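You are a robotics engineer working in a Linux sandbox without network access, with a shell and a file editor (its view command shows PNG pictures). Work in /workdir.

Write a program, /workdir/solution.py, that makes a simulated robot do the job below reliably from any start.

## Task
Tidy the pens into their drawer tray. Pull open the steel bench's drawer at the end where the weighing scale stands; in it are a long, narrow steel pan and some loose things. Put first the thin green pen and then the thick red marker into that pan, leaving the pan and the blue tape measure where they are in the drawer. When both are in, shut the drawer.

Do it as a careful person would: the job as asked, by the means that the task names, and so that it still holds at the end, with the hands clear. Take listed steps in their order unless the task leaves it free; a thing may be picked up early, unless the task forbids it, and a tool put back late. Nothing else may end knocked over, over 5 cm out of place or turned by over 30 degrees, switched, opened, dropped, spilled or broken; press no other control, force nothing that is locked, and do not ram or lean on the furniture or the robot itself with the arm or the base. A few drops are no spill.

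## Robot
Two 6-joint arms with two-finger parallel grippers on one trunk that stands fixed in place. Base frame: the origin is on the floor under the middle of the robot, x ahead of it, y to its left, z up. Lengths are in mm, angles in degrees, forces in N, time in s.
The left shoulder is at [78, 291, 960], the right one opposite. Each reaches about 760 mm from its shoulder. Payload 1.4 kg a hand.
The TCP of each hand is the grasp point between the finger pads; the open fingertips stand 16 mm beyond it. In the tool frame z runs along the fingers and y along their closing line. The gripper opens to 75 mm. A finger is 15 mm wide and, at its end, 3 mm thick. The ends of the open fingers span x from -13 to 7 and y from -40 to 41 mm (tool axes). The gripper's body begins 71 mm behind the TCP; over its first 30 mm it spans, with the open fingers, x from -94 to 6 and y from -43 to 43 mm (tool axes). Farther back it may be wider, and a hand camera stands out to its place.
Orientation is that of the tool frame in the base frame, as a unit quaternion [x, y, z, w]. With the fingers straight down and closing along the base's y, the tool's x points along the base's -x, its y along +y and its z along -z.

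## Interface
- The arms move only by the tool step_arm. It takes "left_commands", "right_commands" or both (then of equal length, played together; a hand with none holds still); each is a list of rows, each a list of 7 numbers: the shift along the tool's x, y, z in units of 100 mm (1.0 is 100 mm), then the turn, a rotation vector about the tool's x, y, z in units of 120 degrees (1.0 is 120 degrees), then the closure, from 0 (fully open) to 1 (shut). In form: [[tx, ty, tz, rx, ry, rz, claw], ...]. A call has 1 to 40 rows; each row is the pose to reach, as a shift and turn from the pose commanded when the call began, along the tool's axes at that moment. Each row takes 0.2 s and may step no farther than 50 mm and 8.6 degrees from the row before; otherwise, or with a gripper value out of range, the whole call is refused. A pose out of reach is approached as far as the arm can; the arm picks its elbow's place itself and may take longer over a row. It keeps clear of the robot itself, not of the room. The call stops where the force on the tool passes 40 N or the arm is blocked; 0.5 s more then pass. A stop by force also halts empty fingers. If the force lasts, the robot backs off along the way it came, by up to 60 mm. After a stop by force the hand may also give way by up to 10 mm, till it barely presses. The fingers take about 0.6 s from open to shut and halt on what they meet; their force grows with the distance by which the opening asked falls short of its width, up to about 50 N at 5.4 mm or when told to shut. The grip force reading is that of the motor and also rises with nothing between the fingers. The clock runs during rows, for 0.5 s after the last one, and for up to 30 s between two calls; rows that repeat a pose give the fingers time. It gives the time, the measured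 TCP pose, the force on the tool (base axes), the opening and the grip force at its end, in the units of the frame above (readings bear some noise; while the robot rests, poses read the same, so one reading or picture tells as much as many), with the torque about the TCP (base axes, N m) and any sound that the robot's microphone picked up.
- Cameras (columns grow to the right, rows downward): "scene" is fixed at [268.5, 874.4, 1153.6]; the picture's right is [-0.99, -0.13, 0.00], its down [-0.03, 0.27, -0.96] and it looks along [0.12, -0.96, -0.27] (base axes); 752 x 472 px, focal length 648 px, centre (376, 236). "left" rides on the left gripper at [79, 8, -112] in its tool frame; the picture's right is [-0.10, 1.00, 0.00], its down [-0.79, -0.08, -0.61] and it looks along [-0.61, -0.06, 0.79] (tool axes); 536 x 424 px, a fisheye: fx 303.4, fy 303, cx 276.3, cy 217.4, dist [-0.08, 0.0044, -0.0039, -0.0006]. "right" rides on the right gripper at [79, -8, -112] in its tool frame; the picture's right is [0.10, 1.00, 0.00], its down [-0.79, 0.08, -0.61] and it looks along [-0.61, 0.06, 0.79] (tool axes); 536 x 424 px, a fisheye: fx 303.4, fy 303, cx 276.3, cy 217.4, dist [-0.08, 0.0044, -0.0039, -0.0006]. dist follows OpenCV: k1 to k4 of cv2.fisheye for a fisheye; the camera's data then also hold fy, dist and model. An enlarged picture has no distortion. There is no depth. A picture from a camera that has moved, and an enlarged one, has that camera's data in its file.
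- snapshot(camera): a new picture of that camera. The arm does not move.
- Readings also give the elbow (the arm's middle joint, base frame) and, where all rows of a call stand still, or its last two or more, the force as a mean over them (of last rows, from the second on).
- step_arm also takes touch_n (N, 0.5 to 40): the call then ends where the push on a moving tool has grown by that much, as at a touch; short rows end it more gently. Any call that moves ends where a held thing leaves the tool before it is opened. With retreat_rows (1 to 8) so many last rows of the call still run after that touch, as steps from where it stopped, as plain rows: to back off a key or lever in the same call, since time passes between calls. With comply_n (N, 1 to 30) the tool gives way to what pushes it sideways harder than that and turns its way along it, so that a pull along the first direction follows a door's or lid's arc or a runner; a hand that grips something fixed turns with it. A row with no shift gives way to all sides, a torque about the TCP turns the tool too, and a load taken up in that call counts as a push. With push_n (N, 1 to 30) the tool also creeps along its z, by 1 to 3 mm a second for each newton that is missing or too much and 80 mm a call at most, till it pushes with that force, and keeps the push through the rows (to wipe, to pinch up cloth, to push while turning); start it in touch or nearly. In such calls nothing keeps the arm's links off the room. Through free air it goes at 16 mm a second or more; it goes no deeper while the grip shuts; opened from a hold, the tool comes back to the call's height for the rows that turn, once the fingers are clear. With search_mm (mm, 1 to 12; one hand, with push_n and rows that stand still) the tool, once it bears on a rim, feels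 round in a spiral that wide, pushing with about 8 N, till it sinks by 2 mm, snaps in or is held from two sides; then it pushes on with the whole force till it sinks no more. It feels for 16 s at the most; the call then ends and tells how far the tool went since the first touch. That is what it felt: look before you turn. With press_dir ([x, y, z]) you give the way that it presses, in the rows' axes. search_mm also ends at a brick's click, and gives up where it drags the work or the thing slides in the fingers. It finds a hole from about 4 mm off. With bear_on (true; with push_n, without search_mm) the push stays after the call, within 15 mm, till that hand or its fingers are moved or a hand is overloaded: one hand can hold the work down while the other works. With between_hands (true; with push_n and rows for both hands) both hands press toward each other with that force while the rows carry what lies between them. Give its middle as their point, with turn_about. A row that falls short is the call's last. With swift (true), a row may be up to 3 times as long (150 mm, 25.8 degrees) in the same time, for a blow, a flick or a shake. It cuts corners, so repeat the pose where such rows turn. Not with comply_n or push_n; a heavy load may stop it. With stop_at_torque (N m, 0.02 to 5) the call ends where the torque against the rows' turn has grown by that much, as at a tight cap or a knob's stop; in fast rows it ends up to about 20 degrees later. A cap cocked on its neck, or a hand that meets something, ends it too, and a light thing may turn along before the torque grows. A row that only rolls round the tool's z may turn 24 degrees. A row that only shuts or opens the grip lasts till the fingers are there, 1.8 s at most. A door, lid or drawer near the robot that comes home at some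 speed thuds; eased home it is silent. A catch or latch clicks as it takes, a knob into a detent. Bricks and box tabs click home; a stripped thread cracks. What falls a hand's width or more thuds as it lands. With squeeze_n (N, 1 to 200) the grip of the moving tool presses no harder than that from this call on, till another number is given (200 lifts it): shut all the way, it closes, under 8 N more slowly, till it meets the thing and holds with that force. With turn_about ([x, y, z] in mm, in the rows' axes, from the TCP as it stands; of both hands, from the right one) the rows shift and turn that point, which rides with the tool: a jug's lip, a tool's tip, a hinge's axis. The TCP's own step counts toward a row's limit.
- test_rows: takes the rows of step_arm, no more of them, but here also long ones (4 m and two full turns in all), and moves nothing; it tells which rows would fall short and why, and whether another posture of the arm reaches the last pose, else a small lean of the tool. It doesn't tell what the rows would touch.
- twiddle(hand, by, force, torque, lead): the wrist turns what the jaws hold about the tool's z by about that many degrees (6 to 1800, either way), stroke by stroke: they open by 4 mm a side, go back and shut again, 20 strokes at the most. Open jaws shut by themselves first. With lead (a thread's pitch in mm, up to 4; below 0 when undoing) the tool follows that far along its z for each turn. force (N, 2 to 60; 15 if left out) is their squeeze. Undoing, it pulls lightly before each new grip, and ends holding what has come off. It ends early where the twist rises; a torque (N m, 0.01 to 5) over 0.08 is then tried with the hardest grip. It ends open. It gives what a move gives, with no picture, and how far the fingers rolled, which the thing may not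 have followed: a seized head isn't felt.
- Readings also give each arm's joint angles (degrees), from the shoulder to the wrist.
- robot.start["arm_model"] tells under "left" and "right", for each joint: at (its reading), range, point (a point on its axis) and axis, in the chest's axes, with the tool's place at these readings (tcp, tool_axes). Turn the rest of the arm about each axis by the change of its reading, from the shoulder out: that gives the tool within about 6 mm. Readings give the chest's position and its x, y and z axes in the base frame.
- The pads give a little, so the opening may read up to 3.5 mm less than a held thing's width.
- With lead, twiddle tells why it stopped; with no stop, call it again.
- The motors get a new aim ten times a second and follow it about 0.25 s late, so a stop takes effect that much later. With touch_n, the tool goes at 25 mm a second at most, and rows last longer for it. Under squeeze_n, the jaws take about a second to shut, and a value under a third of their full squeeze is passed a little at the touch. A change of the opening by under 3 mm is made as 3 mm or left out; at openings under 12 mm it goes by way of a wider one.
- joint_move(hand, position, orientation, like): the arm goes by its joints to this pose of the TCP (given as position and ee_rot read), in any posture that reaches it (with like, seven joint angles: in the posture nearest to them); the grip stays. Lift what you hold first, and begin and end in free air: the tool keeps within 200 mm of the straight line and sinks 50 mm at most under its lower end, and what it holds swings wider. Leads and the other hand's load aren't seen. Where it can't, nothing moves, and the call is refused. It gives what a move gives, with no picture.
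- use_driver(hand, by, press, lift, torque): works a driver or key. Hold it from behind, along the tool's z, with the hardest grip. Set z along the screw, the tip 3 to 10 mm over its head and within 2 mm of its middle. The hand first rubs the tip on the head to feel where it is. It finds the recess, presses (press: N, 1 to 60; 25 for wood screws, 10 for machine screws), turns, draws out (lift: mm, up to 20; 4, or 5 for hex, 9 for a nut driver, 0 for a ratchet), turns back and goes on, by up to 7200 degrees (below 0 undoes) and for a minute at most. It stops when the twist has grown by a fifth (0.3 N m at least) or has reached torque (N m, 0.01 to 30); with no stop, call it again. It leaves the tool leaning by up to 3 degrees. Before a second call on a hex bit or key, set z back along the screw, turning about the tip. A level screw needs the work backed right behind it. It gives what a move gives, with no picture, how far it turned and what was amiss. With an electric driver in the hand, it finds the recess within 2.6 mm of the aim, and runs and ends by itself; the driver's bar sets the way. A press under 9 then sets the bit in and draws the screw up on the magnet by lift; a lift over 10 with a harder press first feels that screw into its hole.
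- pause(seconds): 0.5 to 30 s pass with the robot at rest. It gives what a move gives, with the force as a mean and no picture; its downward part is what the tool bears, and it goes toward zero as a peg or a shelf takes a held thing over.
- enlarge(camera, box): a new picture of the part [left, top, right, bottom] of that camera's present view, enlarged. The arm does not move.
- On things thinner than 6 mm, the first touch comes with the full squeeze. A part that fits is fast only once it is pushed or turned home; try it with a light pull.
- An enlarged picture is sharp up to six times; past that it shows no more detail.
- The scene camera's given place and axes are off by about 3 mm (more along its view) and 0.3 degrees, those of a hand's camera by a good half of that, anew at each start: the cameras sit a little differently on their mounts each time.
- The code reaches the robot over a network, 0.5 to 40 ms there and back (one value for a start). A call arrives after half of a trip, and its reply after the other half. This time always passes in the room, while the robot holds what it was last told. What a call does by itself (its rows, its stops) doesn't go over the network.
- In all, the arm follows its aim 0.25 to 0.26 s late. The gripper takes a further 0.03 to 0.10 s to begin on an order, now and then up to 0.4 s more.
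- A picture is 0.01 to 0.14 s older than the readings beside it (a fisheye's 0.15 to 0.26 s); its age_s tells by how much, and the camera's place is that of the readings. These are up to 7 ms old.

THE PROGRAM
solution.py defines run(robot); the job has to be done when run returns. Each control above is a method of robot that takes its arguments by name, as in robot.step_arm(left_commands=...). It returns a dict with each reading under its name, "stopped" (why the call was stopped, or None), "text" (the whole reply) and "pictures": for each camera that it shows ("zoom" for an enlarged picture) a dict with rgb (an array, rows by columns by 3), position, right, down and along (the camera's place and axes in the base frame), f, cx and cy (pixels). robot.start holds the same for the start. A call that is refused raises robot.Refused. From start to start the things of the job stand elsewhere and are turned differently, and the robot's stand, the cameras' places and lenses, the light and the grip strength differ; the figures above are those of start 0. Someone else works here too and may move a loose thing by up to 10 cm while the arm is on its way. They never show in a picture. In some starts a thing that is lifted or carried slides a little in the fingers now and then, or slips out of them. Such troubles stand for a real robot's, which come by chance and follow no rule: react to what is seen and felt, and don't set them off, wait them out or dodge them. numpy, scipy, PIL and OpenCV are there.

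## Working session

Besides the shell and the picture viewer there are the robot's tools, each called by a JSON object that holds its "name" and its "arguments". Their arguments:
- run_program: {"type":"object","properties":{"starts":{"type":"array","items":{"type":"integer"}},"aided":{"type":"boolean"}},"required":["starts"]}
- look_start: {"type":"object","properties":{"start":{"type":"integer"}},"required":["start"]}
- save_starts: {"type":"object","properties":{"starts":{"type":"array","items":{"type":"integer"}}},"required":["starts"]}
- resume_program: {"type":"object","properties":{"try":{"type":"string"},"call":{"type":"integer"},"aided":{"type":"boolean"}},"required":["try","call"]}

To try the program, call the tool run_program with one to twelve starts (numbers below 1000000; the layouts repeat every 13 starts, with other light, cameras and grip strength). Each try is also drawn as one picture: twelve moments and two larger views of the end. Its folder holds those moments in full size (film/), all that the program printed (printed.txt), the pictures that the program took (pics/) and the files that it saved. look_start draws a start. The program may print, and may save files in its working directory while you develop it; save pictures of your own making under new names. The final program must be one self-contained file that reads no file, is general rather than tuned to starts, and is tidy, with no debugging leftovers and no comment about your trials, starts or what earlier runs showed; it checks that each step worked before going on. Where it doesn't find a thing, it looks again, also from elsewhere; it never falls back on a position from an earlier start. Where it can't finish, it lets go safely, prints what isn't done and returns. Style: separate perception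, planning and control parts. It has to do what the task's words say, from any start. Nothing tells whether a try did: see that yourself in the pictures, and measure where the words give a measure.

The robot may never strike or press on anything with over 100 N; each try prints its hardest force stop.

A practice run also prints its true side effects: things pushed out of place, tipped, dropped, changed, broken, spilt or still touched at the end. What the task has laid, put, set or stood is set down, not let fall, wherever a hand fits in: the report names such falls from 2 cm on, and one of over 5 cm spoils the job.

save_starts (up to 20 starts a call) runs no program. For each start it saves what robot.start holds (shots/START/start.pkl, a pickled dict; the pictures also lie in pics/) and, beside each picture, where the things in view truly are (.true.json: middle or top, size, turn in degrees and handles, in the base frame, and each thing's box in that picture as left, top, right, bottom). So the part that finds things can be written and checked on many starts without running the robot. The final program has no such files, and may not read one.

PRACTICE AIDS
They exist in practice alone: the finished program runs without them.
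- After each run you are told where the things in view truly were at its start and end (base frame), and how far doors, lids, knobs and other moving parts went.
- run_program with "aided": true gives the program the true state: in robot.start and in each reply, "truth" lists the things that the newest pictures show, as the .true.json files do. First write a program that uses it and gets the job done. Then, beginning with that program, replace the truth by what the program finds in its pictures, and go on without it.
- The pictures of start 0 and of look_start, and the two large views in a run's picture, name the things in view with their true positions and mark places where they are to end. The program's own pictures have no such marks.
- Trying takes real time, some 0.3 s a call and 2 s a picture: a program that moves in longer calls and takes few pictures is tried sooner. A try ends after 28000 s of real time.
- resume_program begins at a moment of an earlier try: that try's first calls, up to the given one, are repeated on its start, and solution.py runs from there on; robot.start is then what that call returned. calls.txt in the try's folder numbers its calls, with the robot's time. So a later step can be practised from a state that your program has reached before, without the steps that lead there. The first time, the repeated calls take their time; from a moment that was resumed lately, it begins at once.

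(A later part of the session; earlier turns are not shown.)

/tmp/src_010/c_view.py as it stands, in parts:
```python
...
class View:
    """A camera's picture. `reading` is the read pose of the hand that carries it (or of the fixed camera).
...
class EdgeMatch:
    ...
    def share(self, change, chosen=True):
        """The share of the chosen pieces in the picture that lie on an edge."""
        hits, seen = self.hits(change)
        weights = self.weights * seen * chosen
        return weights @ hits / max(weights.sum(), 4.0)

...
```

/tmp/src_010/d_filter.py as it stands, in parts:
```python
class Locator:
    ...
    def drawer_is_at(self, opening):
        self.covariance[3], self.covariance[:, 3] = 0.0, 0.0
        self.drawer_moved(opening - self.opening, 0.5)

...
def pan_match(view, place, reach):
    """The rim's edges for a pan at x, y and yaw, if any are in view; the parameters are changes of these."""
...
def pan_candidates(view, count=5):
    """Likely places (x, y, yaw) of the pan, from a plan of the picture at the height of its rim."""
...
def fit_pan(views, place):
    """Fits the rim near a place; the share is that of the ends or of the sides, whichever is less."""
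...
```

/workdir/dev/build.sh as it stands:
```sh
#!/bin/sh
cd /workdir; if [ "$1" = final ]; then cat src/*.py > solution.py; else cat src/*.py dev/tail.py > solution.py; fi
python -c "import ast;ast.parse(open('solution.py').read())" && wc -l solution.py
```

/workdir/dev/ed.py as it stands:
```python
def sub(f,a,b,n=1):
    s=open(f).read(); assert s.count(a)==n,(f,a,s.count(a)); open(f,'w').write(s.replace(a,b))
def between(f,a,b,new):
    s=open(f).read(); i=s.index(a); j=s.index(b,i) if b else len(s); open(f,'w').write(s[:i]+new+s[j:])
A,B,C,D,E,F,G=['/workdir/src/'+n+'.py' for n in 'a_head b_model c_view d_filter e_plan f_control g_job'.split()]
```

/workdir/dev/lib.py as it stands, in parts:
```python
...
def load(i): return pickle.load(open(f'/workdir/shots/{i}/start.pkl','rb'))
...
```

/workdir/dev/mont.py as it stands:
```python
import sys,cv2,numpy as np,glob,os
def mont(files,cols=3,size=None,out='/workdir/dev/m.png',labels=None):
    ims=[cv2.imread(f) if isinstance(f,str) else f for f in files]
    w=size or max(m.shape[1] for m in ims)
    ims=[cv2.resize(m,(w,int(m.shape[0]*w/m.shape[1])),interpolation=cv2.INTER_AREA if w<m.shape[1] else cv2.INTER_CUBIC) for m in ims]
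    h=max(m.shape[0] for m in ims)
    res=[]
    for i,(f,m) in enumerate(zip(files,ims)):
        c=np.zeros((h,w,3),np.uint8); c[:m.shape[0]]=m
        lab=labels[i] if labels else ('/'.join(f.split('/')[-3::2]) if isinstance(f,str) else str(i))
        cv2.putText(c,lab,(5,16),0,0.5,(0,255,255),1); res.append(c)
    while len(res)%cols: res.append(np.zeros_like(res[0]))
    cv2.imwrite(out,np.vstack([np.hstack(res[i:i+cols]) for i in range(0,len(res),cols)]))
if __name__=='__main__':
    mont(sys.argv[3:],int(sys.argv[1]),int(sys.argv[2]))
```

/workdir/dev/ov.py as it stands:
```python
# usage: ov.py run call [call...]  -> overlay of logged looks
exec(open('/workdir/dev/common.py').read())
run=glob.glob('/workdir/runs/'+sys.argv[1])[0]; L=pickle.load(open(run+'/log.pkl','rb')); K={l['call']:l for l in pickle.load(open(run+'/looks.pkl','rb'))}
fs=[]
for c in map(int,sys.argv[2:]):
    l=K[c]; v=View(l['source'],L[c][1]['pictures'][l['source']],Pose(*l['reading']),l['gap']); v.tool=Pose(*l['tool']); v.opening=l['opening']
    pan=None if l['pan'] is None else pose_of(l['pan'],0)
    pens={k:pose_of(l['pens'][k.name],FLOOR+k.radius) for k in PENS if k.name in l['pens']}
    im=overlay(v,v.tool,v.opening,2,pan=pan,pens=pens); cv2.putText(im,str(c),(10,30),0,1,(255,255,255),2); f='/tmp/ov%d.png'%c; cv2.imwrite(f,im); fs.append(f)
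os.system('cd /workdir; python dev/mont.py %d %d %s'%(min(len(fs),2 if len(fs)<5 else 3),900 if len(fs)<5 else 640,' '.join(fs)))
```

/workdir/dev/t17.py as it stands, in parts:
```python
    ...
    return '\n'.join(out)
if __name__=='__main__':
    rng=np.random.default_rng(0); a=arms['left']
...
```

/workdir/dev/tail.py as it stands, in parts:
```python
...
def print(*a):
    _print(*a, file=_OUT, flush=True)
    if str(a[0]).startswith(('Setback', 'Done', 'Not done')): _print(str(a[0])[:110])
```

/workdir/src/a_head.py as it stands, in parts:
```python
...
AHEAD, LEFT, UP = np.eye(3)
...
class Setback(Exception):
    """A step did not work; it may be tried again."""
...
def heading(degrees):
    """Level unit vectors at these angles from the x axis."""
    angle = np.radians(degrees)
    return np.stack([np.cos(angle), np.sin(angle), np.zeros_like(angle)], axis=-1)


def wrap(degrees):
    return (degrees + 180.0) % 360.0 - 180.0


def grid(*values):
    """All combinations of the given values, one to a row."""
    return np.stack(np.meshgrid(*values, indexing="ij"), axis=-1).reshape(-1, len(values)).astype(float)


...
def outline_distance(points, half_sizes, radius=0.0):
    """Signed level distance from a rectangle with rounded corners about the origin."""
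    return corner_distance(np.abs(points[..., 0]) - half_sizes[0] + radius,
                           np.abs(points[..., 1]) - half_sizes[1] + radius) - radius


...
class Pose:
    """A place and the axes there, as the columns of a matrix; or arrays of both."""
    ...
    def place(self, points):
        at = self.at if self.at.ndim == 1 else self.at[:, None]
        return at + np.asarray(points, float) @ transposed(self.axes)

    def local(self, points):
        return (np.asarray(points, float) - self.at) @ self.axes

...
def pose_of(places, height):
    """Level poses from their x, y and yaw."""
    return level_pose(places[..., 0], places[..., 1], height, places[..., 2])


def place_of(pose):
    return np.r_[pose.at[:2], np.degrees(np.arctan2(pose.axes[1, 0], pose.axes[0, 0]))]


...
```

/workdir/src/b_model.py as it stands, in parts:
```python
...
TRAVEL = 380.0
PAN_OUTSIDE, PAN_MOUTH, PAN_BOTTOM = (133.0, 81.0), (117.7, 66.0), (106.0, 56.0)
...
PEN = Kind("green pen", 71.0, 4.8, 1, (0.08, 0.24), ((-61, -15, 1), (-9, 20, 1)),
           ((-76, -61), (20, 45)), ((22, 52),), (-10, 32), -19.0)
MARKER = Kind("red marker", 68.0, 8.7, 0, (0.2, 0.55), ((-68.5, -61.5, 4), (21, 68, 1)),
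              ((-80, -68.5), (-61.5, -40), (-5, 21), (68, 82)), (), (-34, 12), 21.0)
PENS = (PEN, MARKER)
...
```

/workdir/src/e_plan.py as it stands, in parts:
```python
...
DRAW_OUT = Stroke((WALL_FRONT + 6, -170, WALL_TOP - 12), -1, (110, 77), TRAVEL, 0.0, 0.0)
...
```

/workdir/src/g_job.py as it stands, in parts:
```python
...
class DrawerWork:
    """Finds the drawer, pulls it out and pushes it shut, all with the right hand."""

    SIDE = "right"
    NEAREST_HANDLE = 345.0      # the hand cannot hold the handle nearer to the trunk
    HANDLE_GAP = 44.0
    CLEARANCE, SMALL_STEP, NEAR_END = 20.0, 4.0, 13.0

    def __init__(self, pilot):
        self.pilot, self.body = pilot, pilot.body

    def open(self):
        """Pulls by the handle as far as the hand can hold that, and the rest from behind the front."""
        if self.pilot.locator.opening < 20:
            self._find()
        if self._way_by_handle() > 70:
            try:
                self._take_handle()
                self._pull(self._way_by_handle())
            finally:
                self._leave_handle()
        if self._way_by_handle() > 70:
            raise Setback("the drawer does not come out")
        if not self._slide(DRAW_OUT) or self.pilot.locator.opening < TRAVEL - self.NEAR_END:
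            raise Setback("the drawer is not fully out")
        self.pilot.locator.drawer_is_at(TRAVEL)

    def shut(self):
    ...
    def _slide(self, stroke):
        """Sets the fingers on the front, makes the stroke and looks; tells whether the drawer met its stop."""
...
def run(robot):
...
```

```bash
cd /workdir && python - <<'E'
exec(open('dev/ed.py').read())
sub(G,'''        if not self._slide(DRAW_OUT) or self.pilot.locator.opening < TRAVEL - self.NEAR_END:
            raise Setback("the drawer is not fully out")
        self.pilot.locator.drawer_is_at(TRAVEL)
''','''        locator, before = self.pilot.locator, self.pilot.locator.opening
        if self._slide(DRAW_OUT) and locator.opening > TRAVEL - self.NEAR_END:
            locator.drawer_is_at(TRAVEL)
        elif not self.LEAST_OPENING < locator.opening < before + 10:
            raise Setback("the drawer is not as far out as it goes")
''')
sub(G,'''    HANDLE_GAP = 44.0
''','''    LEAST_OPENING = 280.0       # will do if the drawer comes no further
    HANDLE_GAP = 44.0
''')
E
cat > dev/t23.py <<'E'
# planner on random layouts
src=open('/workdir/dev/t17.py').read(); exec(src[:src.index("if __name__")])
def draw_layout(seed):
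    rng=np.random.default_rng(seed)
    while True:
        H=(rng.choice([626,676]),rng.choice([0,-50,-100])); pan=np.array([rng.uniform(140,290),rng.uniform(-160,-55),rng.uniform(-180,180)])
        pen=np.array([rng.uniform(170,290),rng.uniform(60,235),rng.uniform(-180,180)]); mk=np.array([rng.uniform(70,175),rng.uniform(35,200),rng.uniform(-180,180)])
        P=pose_of(pan,0); rim=P.place(grid([-127,127],[-75,75],[0]))
        if rim[:,0].min()<61 or np.abs(rim[:,1]).max()>244 or outline_distance(P.local([400,-95,0]),PAN_OUTSIDE,20)<42: continue
        pts=[pose_of(p,0).place(np.outer(np.linspace(-1,1,15),k.half_length*AHEAD)) for p,k in ((pen,PEN),(mk,MARKER))]
        if any(q[:,0].min()<64+k.radius or q[:,1].max()>241-k.radius or outline_distance(P.local(q),PAN_OUTSIDE,20).min()<k.radius+3 for q,k in zip(pts,PENS)): continue
        if np.linalg.norm(pts[0][:,None]-pts[1][None],axis=-1).min()<18: continue
        return H,tuple(pan.round()),tuple(pen.round()),tuple(mk.round())
LAY={k:draw_layout(k) for k in range(100,160)}
if __name__=='__main__':
    with Pool(2) as p:
        for k,o in zip(LAY,p.imap(job,LAY)): print(np.hstack(LAY[k]).astype(int).tolist()); print(o,flush=True)
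E
python dev/t23.py 380 > /tmp/t23.txt 2>&1; grep -c "no room" /tmp/t23.txt; python - <<'E'
import re
L=open('/tmp/t23.txt').read().split('\n'); lay=''
for l in L:
    if l.startswith('['): lay=l; continue
    rooms=[float(x) for m in re.findall(r'room \[(.*?)\]',l) for x in m.split()]; sp=[float(x) for x in re.findall(r'spare (-?[\d.]+)',l)]; rr=re.findall(r'route room (-?\d+)',l)
    if 'no room' in l or rooms and (min(rooms)<6 or min(sp)<4 or int(rr[0])<12): print(lay); print('   ',re.sub(r'way \[.*?\]','',l)[:220])
E
```

```text
0
[626, -100, 270, -111, -86, 203, 112, -15, 160, 38, 178]
    108 ker clip 42 s -27 r tilt 20 gap 24 room [ 5.  4. 16.] spare 8.0  | r tilt 10 gap 28 room [16. 19. 24.] spare 17.0  at [  8. -17.   1.] drop 1 | route room 22 spare 7 top 853 turn 99 t6.1
[626, 0, 276, -89, -93, 177, 93, -174, 75, 117, -90]
    122 ker clip 9 s  10 r tilt 36 gap 23 room [-1.  5. 21.] spare 7.0  | r tilt 23 gap 28 room [14. 17. 20.] spare 20.0  at [-17. -16. -12.] drop 3 | route room 28 spare 7 top 857 turn 24 t5.0
[676, -50, 216, -58, 122, 198, 205, 0, 149, 139, -144]
    125 ker clip 44 s -29 r tilt 29 gap 38 room [35.  5. 23.] spare 8.0  | r tilt 21 gap 28 room [14. 18. 17.] spare 16.0  at [ 21.  17. 166.] drop 1 | route room 23 spare 9 top 853 turn 74 t5.3
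[676, -50, 204, -92, -79, 223, 146, 0, 168, 199, -12]
    134 ker clip 6 s  -5 l tilt  9 gap 36 room [21. 11. 23.] spare 9.0  | l tilt 26 gap 28 room [12.  9.  5.] spare 11.0  at [ -3.   8. 145.] drop 9 | route room 24 spare 9 top 873 turn 82 t5.2
[676, -100, 235, -91, -64, 189, 202, -10, 157, 99, 170]
    143 ker clip 35 s -20 r tilt 15 gap 47 room [13. -3. 16.] spare 25.0  | r tilt  6 gap 28 room [17. 18. 25.] spare 16.0  at [  7. -17.  -2.] drop 1 | route room 16 spare 11 top 871 turn 125 t6.4
[626, -100, 254, -83, 77, 257, 161, -36, 76, 160, 88]
    154 ker clip 10 s  -3 r tilt 39 gap 23 room [ 1.  9. 20.] spare 12.0  | r tilt 23 gap 28 room [19. 19. 28.] spare 27.0  at [ 3. 20.  1.] drop 4 | route room 29 spare 12 top 858 turn 26 t6.3
[676, -100, 213, -87, -147, 277, 159, 122, 110, 82, -102]
    155 pen clip 31 s  33 l tilt 16 gap 37 room [41.  4. 27.] spare 5.0  | l tilt 43 gap 21 room [9. 5. 9.] spare 6.0  at [  25.   39. -177.] drop 5 | route room 30 spare 7 top 852 turn 90 t6.2
```

```bash
cd /workdir && python - <<'E'
import glob,re
for f in sorted(glob.glob('runs/011_*/detail.txt')):
    t=open(f).read().split('\n'); out=[]
    for i,l in enumerate(t):
        if l.strip().startswith('pan') and any('plan' in p for p in t[i-3:i]):
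            out.append(l.strip()[4:])
    print(f[9:16],' | '.join(out))
E
dev/build.sh
```

```text
start27 21 0.24 [211.8 -62.9 108.2] true [212. -61. -72.] | 26 0.00 [211.4 -62.  108.1] true [212. -61. -72.]
start28 13 0.13 [279.7 -74.1  95.8] true [281. -82. -84.] | 17 0.00 [280.5 -82.2  95.7] true [281. -82. -84.]
start29 26 0.00 [ 243.4 -119.7  151.1] true [ 238. -116.  -29.] | 29 0.48 [ 237.7 -116.7  151.1] true [ 238. -116.  -29.]
start30 31 0.69 [ 163.7 -106.9   90. ] true [ 164. -107.  -90.] | 28 0.03 [ 163.7 -106.3   90. ] true [ 164. -107.  -90.]
start31 32 0.00 [144.5 -76.   90.2] true [144. -80. -90.] | 32 0.16 [144.7 -85.1  90.2] true [144. -80. -90.]
start32 37 0.00 [ 220.5 -129.2    1.9] true [ 219. -129.    2.] | 26 0.00 [ 213.6 -129.6    1.8] true [ 219. -129.    2.]
start33 37 0.17 [ 211.9 -155.5  179.2] true [ 203. -155.  179.] | 34 0.00 [ 200.4 -155.5  179.2] true [ 203. -155.  179.]
start34 31 0.81 [ 163.6 -104.2   90.1] true [ 164. -104.  -90.] | 35 0.23 [ 163.6 -105.7   90. ] true [ 164. -104.  -90.]
start35 33 0.22 [ 248.9 -130.    12.6] true [ 239. -131. -167.] | 36 0.71 [ 238.8 -132.3   12.6] true [ 239. -131. -167.]
start36 29 0.21 [ 163.7 -100.2   90.1] true [ 164. -102.  -90.] | 30 0.12 [ 163.8 -104.5   90. ] true [ 164. -102.  -90.]
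start37 28 0.63 [239.6 -94.6 112.7] true [240. -94. -68.] | 23 0.44 [239.8 -94.9 112.7] true [239. -95. -67.]
start38 21 0.00 [ 209.9 -104.   117.4] true [ 210. -103.  117.] | 22 0.00 [205.4 -95.5 117.4] true [ 210. -103.  117.]
1753 solution.py
```

{"name": "run_program", "arguments": {"starts": [101,102,103,104,105,106,107,108,109,110,111,112], "aided": true}}

```text
start 101: the program ran to its end; ended at 206 s after 99 calls; force stops 0; side effects: none; picture: runs/012_start101/film.png
truly, at the start (base frame, mm): tool drawer middle [866.0, -100.0, 771.0], slid to 0.0 (shut 0.0, open 380.0)
truly, at the end (base frame, mm): tool drawer middle [866.0, -100.0, 771.0], slid to -0.0 (shut 0.0, open 380.0)
truly, parts that move: tool drawer slides from 0 (shut) to 380 (open) mm: 0 at the start, 0 to 380 on the way, -0 at the end; bucket handle turns from 93 (shut) to -93 (open) degrees: 93 at the start, 93 to 93 on the way, 93 at the end
Done.

start 102: the program ran to its end; ended at 209 s after 97 calls; force stops 1, the hardest at 40 N; side effects: none; picture: runs/012_start102/film.png
truly, at the start (base frame, mm): tool drawer middle [866.0, -50.0, 771.0], slid to 0.0 (shut 0.0, open 380.0)
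truly, at the end (base frame, mm): tool drawer middle [866.0, -50.0, 771.0], slid to 0.0 (shut 0.0, open 380.0); pen middle [933.0, -117.0, 743.0], turned 109.0 degrees; small steel pan middle [916.0, -144.0, 767.0], turned -67.0 degrees; marker pen middle [899.0, -141.0, 747.0], turned -73.0 degrees
truly, parts that move: tool drawer slides from 0 (shut) to 380 (open) mm: 0 at the start, 0 to 380 on the way, 0 at the end; bucket handle turns from 93 (shut) to -93 (open) degrees: 93 at the start, 93 to 93 on the way, 93 at the end
Done.

start 103: the program ran to its end; ended at 210 s after 100 calls; force stops 0; side effects: none; picture: runs/012_start103/film.png
truly, at the start (base frame, mm): tool drawer middle [816.0, -50.0, 771.0], slid to 0.0 (shut 0.0, open 380.0)
truly, at the end (base frame, mm): tool drawer middle [816.0, -50.0, 771.0], slid to -0.0 (shut 0.0, open 380.0); pen middle [842.0, -129.0, 744.0], turned -72.0 degrees; small steel pan middle [836.0, -153.0, 767.0], turned 117.0 degrees
truly, parts that move: tool drawer slides from 0 (shut) to 380 (open) mm: 0 at the start, 0 to 380 on the way, -0 at the end; bucket handle turns from 93 (shut) to -93 (open) degrees: 93 at the start, 93 to 93 on the way, 93 at the end
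Done.

start 104: the program ran to its end; ended at 204 s after 98 calls; force stops 0; side effects: none; picture: runs/012_start104/film.png
truly, at the start (base frame, mm): tool drawer middle [816.0, 0.0, 771.0], slid to 0.0 (shut 0.0, open 380.0)
truly, at the end (base frame, mm): tool drawer middle [816.0, 0.0, 771.0], slid to -0.0 (shut 0.0, open 380.0); pen middle [811.0, -91.0, 744.0], turned -93.0 degrees; small steel pan middle [790.0, -100.0, 767.0], turned -90.0 degrees; marker pen middle [780.0, -86.0, 748.0], turned -92.0 degrees
truly, parts that move: tool drawer slides from 0 (shut) to 380 (open) mm: 0 at the start, 0 to 380 on the way, -0 at the end; bucket handle turns from 93 (shut) to -93 (open) degrees: 93 at the start, 93 to 93 on the way, 93 at the end
Setback: the green pen is not where it was
Done.

start 105: the program ran to its end; ended at 205 s after 101 calls; force stops 0; side effects: none; picture: runs/012_start105/film.png
truly, at the start (base frame, mm): tool drawer middle [816.0, -50.0, 771.0], slid to 0.0 (shut 0.0, open 380.0)
truly, at the end (base frame, mm): tool drawer middle [816.0, -50.0, 771.0], slid to -0.0 (shut 0.0, open 380.0); pen middle [849.0, -86.0, 744.0], turned -79.0 degrees; small steel pan middle [838.0, -111.0, 767.0], turned -72.0 degrees
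truly, parts that move: tool drawer slides from 0 (shut) to 380 (open) mm: 0 at the start, 0 to 380 on the way, -0 at the end; bucket handle turns from 93 (shut) to -93 (open) degrees: 93 at the start, 93 to 93 on the way, 93 at the end
Done.

start 106: the program ran to its end; ended at 213 s after 102 calls; force stops 0; side effects: none; picture: runs/012_start106/film.png
truly, at the start (base frame, mm): tool drawer middle [866.0, -50.0, 771.0], slid to 0.0 (shut 0.0, open 380.0)
truly, at the end (base frame, mm): tool drawer middle [866.0, -50.0, 771.0], slid to -0.0 (shut 0.0, open 380.0); pen middle [974.0, -131.0, 743.0], turned 95.0 degrees; small steel pan middle [957.0, -132.0, 767.0], turned -84.0 degrees; marker pen middle [936.0, -137.0, 747.0], turned -81.0 degrees
truly, parts that move: tool drawer slides from 0 (shut) to 380 (open) mm: 0 at the start, 0 to 380 on the way, -0 at the end; bucket handle turns from 93 (shut) to -93 (open) degrees: 93 at the start, 93 to 93 on the way, 93 at the end
Done.

start 107: the program ran to its end; ended at 196 s after 100 calls; force stops 0; side effects: none; picture: runs/012_start107/film.png
truly, at the start (base frame, mm): tool drawer middle [816.0, -50.0, 771.0], slid to 0.0 (shut 0.0, open 380.0)
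truly, at the end (base frame, mm): tool drawer middle [816.0, -50.0, 771.0], slid to -0.0 (shut 0.0, open 380.0)
truly, parts that move: tool drawer slides from 0 (shut) to 380 (open) mm: 0 at the start, 0 to 380 on the way, -0 at the end; bucket handle turns from 93 (shut) to -93 (open) degrees: 93 at the start, 93 to 93 on the way, 93 at the end
Done.

start 108: the program ran to its end; ended at 214 s after 101 calls; force stops 0; side effects: none; picture: runs/012_start108/film.png
truly, at the start (base frame, mm): tool drawer middle [866.0, -50.0, 771.0], slid to 0.0 (shut 0.0, open 380.0)
truly, at the end (base frame, mm): tool drawer middle [866.0, -50.0, 771.0], slid to -0.0 (shut 0.0, open 380.0); pen middle [856.0, -150.0, 744.0], turned 89.0 degrees; small steel pan middle [840.0, -157.0, 767.0], turned -90.0 degrees; marker pen middle [808.0, -167.0, 747.0], turned -85.0 degrees
truly, parts that move: tool drawer slides from 0 (shut) to 380 (open) mm: 0 at the start, 0 to 380 on the way, -0 at the end; bucket handle turns from 93 (shut) to -93 (open) degrees: 93 at the start, 93 to 93 on the way, 93 at the end
Setback: the green pen is not where it was
Done.

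start 109: the program ran to its end; ended at 209 s after 100 calls; force stops 0; side effects: none; picture: runs/012_start109/film.png
truly, at the start (base frame, mm): tool drawer middle [816.0, -100.0, 771.0], slid to 0.0 (shut 0.0, open 380.0)
truly, at the end (base frame, mm): tool drawer middle [816.0, -100.0, 771.0], slid to -0.0 (shut 0.0, open 380.0); pen middle [762.0, -178.0, 743.0], turned 90.0 degrees; small steel pan middle [770.0, -180.0, 767.0], turned -90.0 degrees; marker pen middle [799.0, -170.0, 748.0], turned 87.0 degrees
truly, parts that move: tool drawer slides from 0 (shut) to 380 (open) mm: 0 at the start, 0 to 380 on the way, -0 at the end; bucket handle turns from 93 (shut) to -93 (open) degrees: 93 at the start, 93 to 93 on the way, 93 at the end
Done.

start 110: the program ran to its end; ended at 199 s after 99 calls; force stops 0; side effects: none; picture: runs/012_start110/film.png
truly, at the start (base frame, mm): tool drawer middle [816.0, -50.0, 771.0], slid to 0.0 (shut 0.0, open 380.0)
truly, at the end (base frame, mm): tool drawer middle [816.0, -50.0, 771.0], slid to -0.0 (shut 0.0, open 380.0)
truly, parts that move: tool drawer slides from 0 (shut) to 380 (open) mm: 0 at the start, 0 to 380 on the way, -0 at the end; bucket handle turns from 93 (shut) to -93 (open) degrees: 93 at the start, 93 to 93 on the way, 93 at the end
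Done.

start 111: the program ran to its end; ended at 218 s after 105 calls; force stops 0; side effects: none; picture: runs/012_start111/film.png
truly, at the start (base frame, mm): tool drawer middle [866.0, -100.0, 771.0], slid to 0.0 (shut 0.0, open 380.0)
truly, at the end (base frame, mm): tool drawer middle [866.0, -100.0, 771.0], slid to -0.0 (shut 0.0, open 380.0); pen middle [887.0, -276.0, 745.0], turned -18.0 degrees; small steel pan middle [879.0, -255.0, 767.0], turned 179.0 degrees; marker pen middle [863.0, -231.0, 748.0], turned -7.0 degrees
truly, parts that move: tool drawer slides from 0 (shut) to 380 (open) mm: 0 at the start, 0 to 380 on the way, -0 at the end; bucket handle turns from 93 (shut) to -93 (open) degrees: 93 at the start, 93 to 93 on the way, 93 at the end
Done.

start 112: the program ran to its end; ended at 214 s after 103 calls; force stops 0; side effects: none; picture: runs/012_start112/film.png
truly, at the start (base frame, mm): tool drawer middle [816.0, -50.0, 771.0], slid to 0.0 (shut 0.0, open 380.0)
truly, at the end (base frame, mm): tool drawer middle [816.0, -50.0, 771.0], slid to -0.0 (shut 0.0, open 380.0); pen middle [819.0, -141.0, 743.0], turned 87.0 degrees; small steel pan middle [790.0, -154.0, 767.0], turned -90.0 degrees; marker pen middle [767.0, -169.0, 747.0], turned -78.0 degrees
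truly, parts that move: tool drawer slides from 0 (shut) to 380 (open) mm: 0 at the start, 0 to 380 on the way, -0 at the end; bucket handle turns from 93 (shut) to -93 (open) degrees: 93 at the start, 93 to 93 on the way, 93 at the end
Done.
```

```bash
cd /workdir && python dev/chk.py 012 | grep -v "moved" | cut -c1-200; python dev/grips.py 012 | cut -c1-170; grep -B8 -A5 "   ! " runs/012_start102/detail.txt | cut -c1-170
```

```text
012_start101 | pen [ 5. 14.] z745 yaw7 mar [  8. -25.] z748 yaw4 | min share 0.66 Done.
012_start102 | pen [-18.  26.] z743 yaw-4 mar [ -9. -14.] z747 yaw-6 | min share 0.66 Done.
012_start103 | pen [ 19. -16.] z744 yaw-9 mar [ 5. 25.] z748 yaw-5 | min share 0.59 Done.
012_start104 | pen [-9. 21.] z744 yaw-3 mar [-14. -10.] z748 yaw-2 | min share 0.61 Done.
      Setback: the green pen is not where it was
012_start105 | pen [-20.  18.] z744 yaw-7 mar [ -0. -26.] z747 yaw-8 | min share 0.66 Done.
012_start106 | pen [ 1. 17.] z743 yaw-1 mar [  3. -21.] z747 yaw3 | min share 0.58 Done.
012_start107 | pen [-3. 16.] z743 yaw0 mar [-19.  -6.] z748 yaw4 | min share 0.66 Done.
012_start108 | pen [-7. 16.] z744 yaw-1 mar [ 10. -32.] z747 yaw5 | min share 0.59 Done.
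      Setback: the green pen is not where it was
012_start109 | pen [-2. -8.] z743 yaw0 mar [-10.  29.] z748 yaw-3 | min share 0.60 Done.
012_start110 | pen [-5. 14.] z743 yaw-1 mar [-17. -27.] z747 yaw10 | min share 0.63 Done.
012_start111 | pen [-8. 21.] z745 yaw-17 mar [ 16. -24.] z748 yaw-6 | min share 0.61 Done.
         ! 42 None [('left hand out of reach, approached as far as the arm can', 'row 16 (row 16: joint 4 at its end (1 is at the shoulder); short by 18.0 m
012_start112 | pen [-13.  29.] z743 yaw-3 mar [ 15. -23.] z747 yaw12 | min share 0.59 Done.
start101 pen r gaps [8.8, 8.8, 8.8] touch moved [0. 0. 0. 0.] shut moved [ 0. -2.  0.  0.] along 18 z [-31. -14. -94.] gap 35  
start101 mar r gaps [16.1, 16.1, 16.1] touch moved [0. 0. 0. 0.] shut moved [ 3. -2.  0.  0.] along -0 z [-40. -36. -84.] gap 45  
start102 pen l gaps [8.8, 8.8, 8.8] touch moved [0. 0. 0. 0.] shut moved [ 2. -2.  0.  0.] along 38 z [-42.   4. -91.] gap 32  
start102 mar r gaps [16.0, 16.0, 16.0] touch moved [0. 0. 0. 0.] shut moved [-1.  0.  0.  0.] along -22 z [ 28. -22. -93.] gap 43  
start103 pen l gaps [8.9, 8.9, 8.9] touch moved [0. 0. 0. 0.] shut moved [0. 0. 0. 0.] along -10 z [ 38.   1. -92.] gap 30  
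start103 mar r gaps [15.9, 15.9, 15.9] touch moved [0. 0. 0. 0.] shut moved [ 3. -2.  0. -1.] along -11 z [ 26.  21. -94.] gap 44  
start104 pen l gaps [8.8, 8.8, 8.8] touch moved [0. 0. 0. 0.] shut moved [12. -5. -1.  1.] along -1 z [ 24.   7. -97.] gap 35  
start104 mar l gaps [16.0, 16.0, 16.0] touch moved [0. 0. 0. 0.] shut moved [-1. -1.  0.  0.] along -9 z [  6. -22. -97.] gap 46  
start105 pen l gaps [8.2, 8.2, 8.2] touch moved [0. 0. 0. 0.] shut moved [ 0. -3.  0.  1.] along 28 z [ 24.  31. -92.] gap 29  
start105 mar r gaps [15.8, 15.8, 15.8] touch moved [0. 0. 0. 0.] shut moved [1. 0. 0. 0.] along 11 z [-38. -19. -90.] gap 38  
start106 pen r gaps [8.8, 8.8, 8.8] touch moved [0. 0. 0. 0.] shut moved [ 2.  2. -1. -1.] along -4 z [ 30. -25. -92.] gap 32  
start106 mar r gaps [16.0, 15.8, 15.7] touch moved [0. 0. 0. 0.] shut moved [ 1.  1.  0. -1.] along 11 z [-42. -41. -81.] gap 23  
start107 pen r gaps [8.6, 8.6, 8.6] touch moved [0. 0. 0. 0.] shut moved [ 1.  2. -1.  1.] along 10 z [-14. -12. -98.] gap 36  
start107 mar r gaps [15.8, 15.8, 15.8] touch moved [0. 0. 0. 0.] shut moved [0. 0. 0. 0.] along -15 z [ 33. -49. -81.] gap 45  
start108 pen l gaps [8.4, 8.4, 8.4] touch moved [0. 0. 0. 0.] shut moved [ 3. -5.  0.  1.] along 39 z [-42. -17. -89.] gap 32  
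start108 mar r gaps [16.0, 16.0, 16.0] touch moved [0. 0. 0. 0.] shut moved [ 3.  0.  0. -1.] along -13 z [ 37.  14. -92.] gap 33  
start109 pen r gaps [8.6, 8.6, 8.6] touch moved [0. 0. 0. 0.] shut moved [ 0. -1.  0. -1.] along 0 z [ 26.  14. -96.] gap 36  
start109 mar r gaps [15.8, 15.8, 15.8] touch moved [0. 0. 0. 0.] shut moved [ 4.  2.  0. -1.] along -26 z [ 31.  24. -92.] gap 39  
start110 pen r gaps [9.0, 9.0, 9.0] touch moved [0. 0. 0. 0.] shut moved [-3. -2. -1. -1.] along 4 z [ 10.  28. -95.] gap 37  
start110 mar r gaps [16.0, 16.0, 15.7] touch moved [0. 0. 0. 0.] shut moved [ 1.  1.  0. -1.] along -2 z [-21. -21. -96.] gap 29  
start111 pen r gaps [8.8, 8.8, 8.8] touch moved [0. 0. 0. 0.] shut moved [1. 5. 1. 0.] along -4 z [ 42.  28. -86.] gap 36  
start111 mar r gaps [16.0, 16.0, 16.0] touch moved [0. 0. 0. 0.] shut moved [ 1.  0.  0. -1.] along -6 z [-19. -18. -96.] gap 35  
start112 pen l gaps [9.0, 9.0, 9.0] touch moved [0. 0. 0. 0.] shut moved [-1.  0.  0.  1.] along 27 z [   5.   -5. -100.] gap 36  
start112 mar r gaps [15.9, 15.9, 15.9] touch moved [0. 0. 0. 0.] shut moved [-1.  0.  0. -1.] along -25 z [ 34.  14. -93.] gap 36  
 83 look right sc 53 0.69 0.64 op 381.2 (true 380.0) yaw -0.2 err [-9.3 -1.  -2.  -1.1 -0.5  0.3 -0.3 -0.6 -1.   0.  -0.1 -0.4] at [ -7.  -67.3 907.7]
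 84   move right t 181 to [ 15.5 -70.  840. ] miss [ 0.6  2.3  4.6  0.5 -0.9 -0. ] F [-1.2  1.1  1.3] gap 0.0
 85   move right t 182 to [ 15.5 -70.  840. ] miss [-0.3  0.4  0.3  0.  -0.5  0.5] F [-1.   0.7  1.8] gap 0.0
 87   move right t 191 to [387.2 -70.  830.5] miss [-27.2  -4.9 -32.8  -4.5   6.3  -3. ] F [-19.   -3.2   5.8] gap 0.0
 88   move right t 194 to [ 89.8 -70.  830.5] miss [-25.8  -5.1 -32.5  -4.4   6.5  -3.6] F [-21.   -3.8   5.6] gap 0.0
 89   move right t 195 to [ 56.5 -70.  830.5] miss [-25.3  -4.8 -31.9  -4.4   6.4  -3.7] F [-21.3  -4.6   5.1] gap 0.0
 90   move right t 196 to [ 56.  -70.  830.5] miss [-24.9  -4.8 -32.2  -4.4   6.3  -3.8] F [-21.1  -4.4   5. ] gap 0.0
 91   move right t 198 to [ 55.6 -70.  830.5] miss [-25.8  -4.8 -32.3  -4.5   6.6  -3.9] F [-22.5  -4.8   5.1] gap 0.0
   ! 92 stopped in row 3 (right hand): the force on the tool passed its limit at 40 N (the readings are from after the stop); the commanded pose is now the measured one [
 93   move right t 201 to [  6.  -70.  830.5] miss [-25.4  -2.3 -28.2  -5.    7.3  -4. ] F [ 5.   1.7 -1.3] gap 0.0
 94   move right t 203 to [-81.4 -65.4 834. ] miss [-2.5  0.8 -6.1 -0.6  1.3  0.3] F [ 4.   1.6 -3. ] gap 0.0
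 95 look right sc 36 0.86 0.62 op 3.7 (true 0.0) yaw -0.2 err [-10.   -1.1  -2.2  -1.2  -0.6   0.3  -4.1  -1.   -0.7  -0.1  -0.3   0.3] at [-83.7 -65.3 828.2]
 97   move right t 209 to [-429.8 -384.2  986.2] miss [-6.8  0.8 -2.2  0.3 -0.8 -0.4] F [-2.4  2.2 -2. ] gap 0.0
Done.
```

```bash
cd /workdir && for s in 104 108; do grep -B7 -A4 "not where" runs/012_start$s/detail.txt | cut -c1-190; echo; done; grep -n "_carry" -A22 src/g_job.py | sed -n 24,50p
```

```text
      red marker 0.33 seen 0.57 [116.2 118.8 -64. ] true [119. 113. -65.]
    plan left green pen pen [212.4 132.9  65. ] along -3 z [ 25.   4. -97.] gap 35 margins [65.5 24.5 32.9 23. ]
 40   move right t 84 to [   3.8 -437.8  990.2] miss [ 0.4 -0.6 -4.5  0.1  1.  -0.1] F [ 0.2  1.5 -2.2] gap 0.0
 41   gap left 35 -> 35.0 force 0
 42   move left t 89 to [211.7 130.2 848. ] miss [-0.3 -1.2  5.2 -0.8 -0.6 -0.1] F [-3.4  1.6 -0.3] gap 35.0
 43 look left sc 21 0.67 0.00 op 379.9 (true 380.0) yaw -0.3 err [-3.2  2.6 -1.9  2.8  0.4  2.2 -0.5  0.4 -0.3  0.  -0.  -0.2] at [194.2 140.3 851.3]
      green pen 1.00 seen 1.00 [189.  130.7  63.6] true [213. 129.  65.]
Setback: the green pen is not where it was
    plan left green pen pen [189.  130.7  63.6] along -1 z [ 24.   7. -97.] gap 35 margins [45.5 25.6 31.5 25. ]
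 44   gap left 35 -> 35.0 force 0
 45   move left t 95 to [189.2 129.1 848.2] miss [ 1.5  1.8 -1.7  0.5  0.3 -0.2] F [ 2.2 -0.5  0.2] gap 35.0
 46 look left sc 21 0.63 0.00 op 380.0 (true 380.0) yaw -0.3 err [-3.1  3.3 -2.1  2.9  0.3  2.1 -0.7  0.9 -0.3  0.1  0.1 -0.2] at [190.2 132.5 846.3]

      red marker 0.49 seen 0.62 [106.5 136.9  96. ] true [111. 133.  97.]
    plan left green pen pen [ 250.   189.1 -158.8] along 32 z [-42. -16. -89.] gap 33 margins [41.5 19.8 30.9 23.2]
 41   move right t 86 to [ -50.2 -381.4  992.8] miss [ 3.6  1.3 -2.2 -0.1  0.   0.5] F [ 3.4 -1.1  0.9] gap 0.0
 42   gap left 33 -> 33.0 force 0
 43   move left t 91 to [210.9 166.5 849. ] miss [-0.9 -0.4  4.4 -0.5 -0.3 -0.3] F [-9.5  6.1 -0.9] gap 33.0
 44 look left sc 24 0.90 0.00 op 379.9 (true 380.0) yaw -0.1 err [ 0.5  1.5 -0.9 -2.2  1.4 -0.5  0.1  0.2 -0.1  0.1 -0.2  0. ] at [221.1 168.2 853.8]
      green pen 0.94 seen 1.00 [ 261.2  193.8 -160.4] true [ 250.  194. -160.]
Setback: the green pen is not where it was
    plan left green pen pen [ 261.2  193.8 -160.4] along 39 z [-42. -17. -89.] gap 32 margins [39.5 19.8 34.6 23.5]
 45   gap left 32 -> 33.0 force 0
 46   move left t 97 to [203.6 159.  849.1] miss [ 1.2 -0.3  1.4  0.  -0.4  0.2] F [-4.4  2.5 -0.3] gap 33.0
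 47 look left sc 27 0.90 0.00 op 379.9 (true 380.0) yaw -0.1 err [ 1.8  0.2 -0.5 -2.2  1.7 -0.4  0.3 -0.1  0.   0.1 -0.1  0.1] at [207.3 157.  851.3]

--
251:    def _carry(self, grip):
252-        """Brings the pen over the pan, looking whether that still is where it was; gives the place for it."""
253-        views, others = [], [kind for kind in PENS if kind is not grip.kind]
254-        for _ in range(4):
255-            lay, pan, pens = self.pilot.planner.lay(grip), self.contents.pan, dict(self.contents.pens)
256-            self.pilot.travel(grip.side, lay.tool(HOVER), grip)
257-            if not self._holds(grip):
258-                raise Setback(f"the {grip.kind.name} slipped out")
259-            views.append(self.pilot.look(grip.side)[0])
260-            sighting = find_pan(views, pan)
261-            if sighting.share > 0.42:
262-                self.contents.pan = sighting.pose
263-            self._note(views[-1], others)
264-            if is_near(self.contents.pan, pan, 10, 5) and all(
265-                    is_near(self.contents.pens[kind], pens[kind], 10, 10) for kind in others):
266-                lay.pen = self.contents.pan.times(pan.inverse()).times(lay.pen)
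267-                return lay
268-        raise Setback("the pan's place is not clear")
269-
270-    def _lay_down(self, lay):
271-        try:
272-            self.pilot.go(lay.side, lay.tool(LOW_HOVER), 12, within=2.5)
273-            if self._touch_down(lay, self.PRESS / 2) > 14:
```

```bash
cd /workdir && sed -n '/^ 43 look/,/plan left red/p' runs/012_start104/detail.txt | cut -c1-180; python dev/ov.py 012_start104 43 48
```

```text
 43 look left sc 21 0.67 0.00 op 379.9 (true 380.0) yaw -0.3 err [-3.2  2.6 -1.9  2.8  0.4  2.2 -0.5  0.4 -0.3  0.  -0.  -0.2] at [194.2 140.3 851.3]
      green pen 1.00 seen 1.00 [189.  130.7  63.6] true [213. 129.  65.]
Setback: the green pen is not where it was
    plan left green pen pen [189.  130.7  63.6] along -1 z [ 24.   7. -97.] gap 35 margins [45.5 25.6 31.5 25. ]
 44   gap left 35 -> 35.0 force 0
 45   move left t 95 to [189.2 129.1 848.2] miss [ 1.5  1.8 -1.7  0.5  0.3 -0.2] F [ 2.2 -0.5  0.2] gap 35.0
 46 look left sc 21 0.63 0.00 op 380.0 (true 380.0) yaw -0.3 err [-3.1  3.3 -2.1  2.9  0.3  2.1 -0.7  0.9 -0.3  0.1  0.1 -0.2] at [190.2 132.5 846.3]
      green pen 0.96 seen 1.00 [188.8 130.7  63.4] true [213. 129.  65.]
 47   move left t 98 to [189.  129.  781.2] miss [ 2.3 -0.8  4.7  0.1 -0.5  0.2] F [0.3 0.7 1.3] gap 35.0
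 48 look left sc 16 0.63 0.00 op 376.7 (true 380.0) yaw -0.3 err [-3.6  3.3 -2.   2.8  0.3  2.4 -3.2 -0.7  4.1 -1.1 -1.8 -3.1] at [185.  126.6 790.4]
      green pen 0.92 seen 1.00 [186.  132.   61.9] true [213. 129.  65.]
 49   move left t 100 to [186.1 130.4 773.2] miss [-3.5 -1.6 -2.3 -0.2  0.3 -0.1] F [-3.8  2.6  1.2] gap 35.0
 50   move left t 101 to [186.1 130.4 773.2] miss [-0.1 -1.4 -0.2 -0.3  0.2  0.1] F [-5.6  1.7  1.1] gap 35.0
 51   move left t 103 to [186.1 130.4 749.2] miss [ 3.  -0.9  7.6 -0.4 -0.6  0.1] F [ 1.4 -1.6  4.2] gap 34.8
 52   move left t 104 to [186.1 130.4 751.2] miss [ 3.  -1.2  5.   0.1 -0.1 -0. ] F [ 2.9 -2.3  6.4] gap 34.8
 53   gap left 0 -> 8.8 force 32
 54   move left t 109 to [186.1 130.4 848.2] miss [ -7.6   3.  -15.7   1.1   2.1  -0.1] F [ 7.8 -3.6 -1.3] gap 8.8
    plan left green pen pen [183.2 -94.  -91.8] along -1 z [ 24.   7. -97.] gap 21 margins [22.5 24.2 30.6 17.7]
 56   move left t 116 to [165.8 -79.2 851.9] miss [ 0.7  4.  -7.2  0.7  0.3  0.7] F [ 4.5 -6.5 -0.9] gap 8.8
 57 look left sc 48 0.85 0.00 op 395.0 (true 380.0) yaw -0.3 err [-1.7  3.3 -2.7  3.1  0.4  2.3 11.3  4.9 -5.9  1.2  1.   1.3] at [201.1 -68.5 833.6]
      pan 31 0.80 [ 163.5 -100.    90.3] true [ 164. -100.  -90.]
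      red marker 0.00 seen 0.00 [116.2 119.7 -65.4] true [119. 113. -65.]
 58   move left t 120 to [175.5 -88.5 784.9] miss [-0.4 -0.5 -1.5  0.4  0.1 -0.1] F [ 1.2 -2.4 -1.7] gap 8.8
 59   move left t 122 to [179.6 -92.4 754.9] miss [ 0.9 -2.6 12.4 -0.7 -0.7 -0.3] F [-2.5  2.2  1.7] gap 8.8
 60   move left t 124 to [179.6 -92.4 760.3] miss [ 1.4 -2.4  3.7 -0.4 -0.4  0.1] F [ 0.8 -1.6  0.8] gap 8.8
 61   move left t 125 to [179.6 -92.4 757. ] miss [-0.2  0.   0.1 -0.   0.   0. ] F [ 0.8 -0.4  1.3] gap 8.8
 62   gap left 21 -> 20.8 force 0
 63   move left t 129 to [165.8 -79.2 851.9] miss [ -0.6   4.7 -17.    1.    0.8  -0.2] F [ 0.5  0.  -2.3] gap 20.8
 64 look left sc 53 0.84 0.00 op 397.4 (true 380.0) yaw -0.3 err [-0.1  2.8 -3.7  3.5  0.4  2.2  7.9  3.4 -5.7  1.   0.6  0.9] at [165.4 -75.4 833.7]
      green pen 0.95 seen 1.00 [186.3 -93.9 -92.8] true [185. -91. -93.]
      red marker 0.00 seen 0.00 [116.2 119.7 -65.4] true [119. 113. -65.] unsure
    plan left red marker pen [116.3 119.7 -65.4] along -9 z [  6. -22. -97.] gap 46 margins [24.6 12.9 29.1 30.7]
```

View /workdir/dev/m.png

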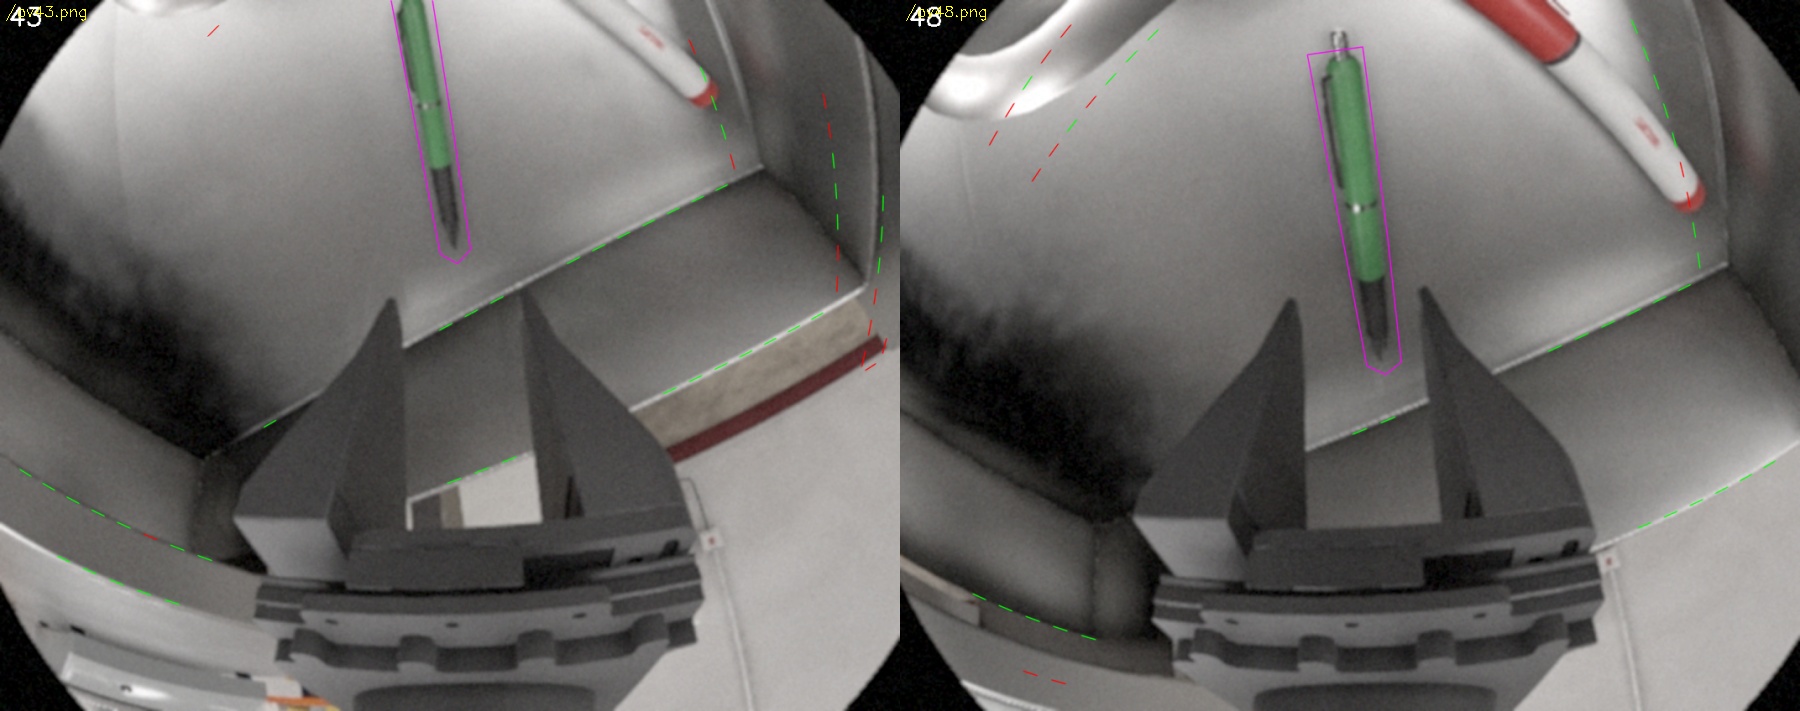

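```bash
cd /workdir && cat > dev/t24.py <<'E'
# does the view over the pan tell when the pan is not where it is believed to be?
exec(open('/workdir/dev/common.py').read())
from multiprocessing import Pool
def job(run):
    L=pickle.load(open(run+'/log.pkl','rb')); K={l['call']:l for l in pickle.load(open(run+'/looks.pkl','rb'))}; out=[]
    rng=np.random.default_rng(int(run.split('start')[1]))
    for c,l in K.items():
        if l['pan'] is None or l['gap'] is None or not 5<l['gap']<20.0 or l['opening']<300: continue
        v=View(l['source'],L[c][1]['pictures'][l['source']],Pose(*l['reading']),l['gap']); v.tool=Pose(*l['tool']); v.opening=l['opening']
        def both(place):
            s=fit_pan([v],place); m=pan_match(v,place_of(s.pose),10); d=place_of(s.pose)-place
            return s.score,s.share,(m.share(np.zeros(3)) if m else 0),np.hypot(*d[:2]),abs(wrap(d[2]))
        best=max((fit_pan([v],p) for p in pan_candidates(v)),key=lambda s:s.score); e=place_of(best.pose)-l['pan']
        out.append(('true',)+both(l['pan'])+(best.score,best.share,np.hypot(*e[:2])))
        for k in range(4):
            d=rng.uniform(30,100)*heading(rng.uniform(0,360)); d[2]=rng.uniform(-15,15)*(k%2)
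            out.append(('off',)+both(l['pan']+d)+tuple(pose_of(l['pan'],0).axes.T[:2,:2]@d[:2])+(d[2],))
    return out
if __name__=='__main__':
    with Pool(2) as p: R=sum(p.map(job,sorted(glob.glob('/workdir/runs/01[12]_*'))),[])
    np.set_printoptions(precision=2)
    T=np.array([r[1:] for r in R if r[0]=='true']); O=np.array([r[1:] for r in R if r[0]=='off'])
    print('true: score,share,all,shift,turn,best score,best share,best err'); print(np.percentile(T,[0,5,25,50,75,95,100],axis=0)); print(T[np.argsort(T[:,2])[:4]])
    print('off'); print(np.percentile(O[:,:5],[0,5,25,50,75,95,100],axis=0))
    p=(O[:,2]>0.5)&(O[:,3]<15)&(O[:,4]<4); print(len(O),p.sum()); print(O[p])
E
time python dev/t24.py
```

```text
true: score,share,all,shift,turn,best score,best share,best err
[[ 13.16   0.     0.49   0.03   0.     8.03   0.     0.08]
 [ 17.25   0.     0.54   0.03   0.    15.21   0.     0.17]
 [ 23.8    0.     0.69   0.21   0.02  24.14   0.     0.43]
 [ 28.78   0.22   0.79   0.8    0.04  28.6    0.22   3.23]
 [ 32.48   0.6    0.86   3.43   0.07  31.44   0.62  14.31]
 [ 36.5    0.83   0.93   8.8    0.13  35.42   0.82  26.  ]
 [ 38.06   0.92   0.95   9.87   0.17  38.52   0.92 143.14]]
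[[ 13.16   0.13   0.49   8.51   0.02  12.86   0.     1.74]
 [ 14.04   0.03   0.51   3.08   0.04  13.47   0.04   2.16]
 [ 17.13   0.     0.51   1.29   0.02  17.34   0.     2.42]
 [ 17.39   0.     0.58   0.4    0.05   8.03   0.36 143.14]]
off
[[ 0.57  0.    0.13  0.45  0.01]
 [ 1.22  0.    0.17  2.88  0.08]
 [ 2.52  0.09  0.23  6.64  0.43]
 [ 4.46  0.17  0.29  9.75  1.69]
 [ 7.08  0.22  0.41 13.59  3.72]
 [21.15  0.33  0.67 18.14  8.56]
 [27.96  0.64  0.86 22.61 11.65]]
200 13
[[ 15.75   0.45   0.57   6.66   0.16  78.57   6.58  -0.  ]
 [ 27.96   0.64   0.82  14.55   0.24 -31.32  -6.49   0.  ]
 [ 27.17   0.2    0.72   1.77   2.54  33.03  -1.29   2.44]
 [ 26.15   0.13   0.67   5.94   0.04 -48.73  -3.36   0.  ]
 [ 15.26   0.17   0.56   3.31   1.19  79.14   2.99  -1.5 ]
 [ 20.6    0.     0.57   2.35   0.08  34.55  -0.77   0.  ]
 [ 20.44   0.09   0.56   7.72   0.04 -45.22  -1.99   0.  ]
 [ 15.     0.15   0.55   7.07   3.49 -32.29  -4.3   -3.87]
 [ 21.15   0.04   0.65   9.8    0.41  42.86  -9.59  -0.  ]
 [ 14.5    0.29   0.53  12.57   0.2  -71.86   5.97   0.  ]
 [ 14.73   0.15   0.51  12.64   2.91 -31.73  11.12  -3.02]
 [ 23.57   0.39   0.69  14.87   0.26 -37.04   0.08  -0.  ]
 [ 17.91   0.33   0.64  11.38   0.21 -95.03  -4.53   0.  ]]
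real	0m22.810s
user	0m41.155s
sys	0m0.907s
```

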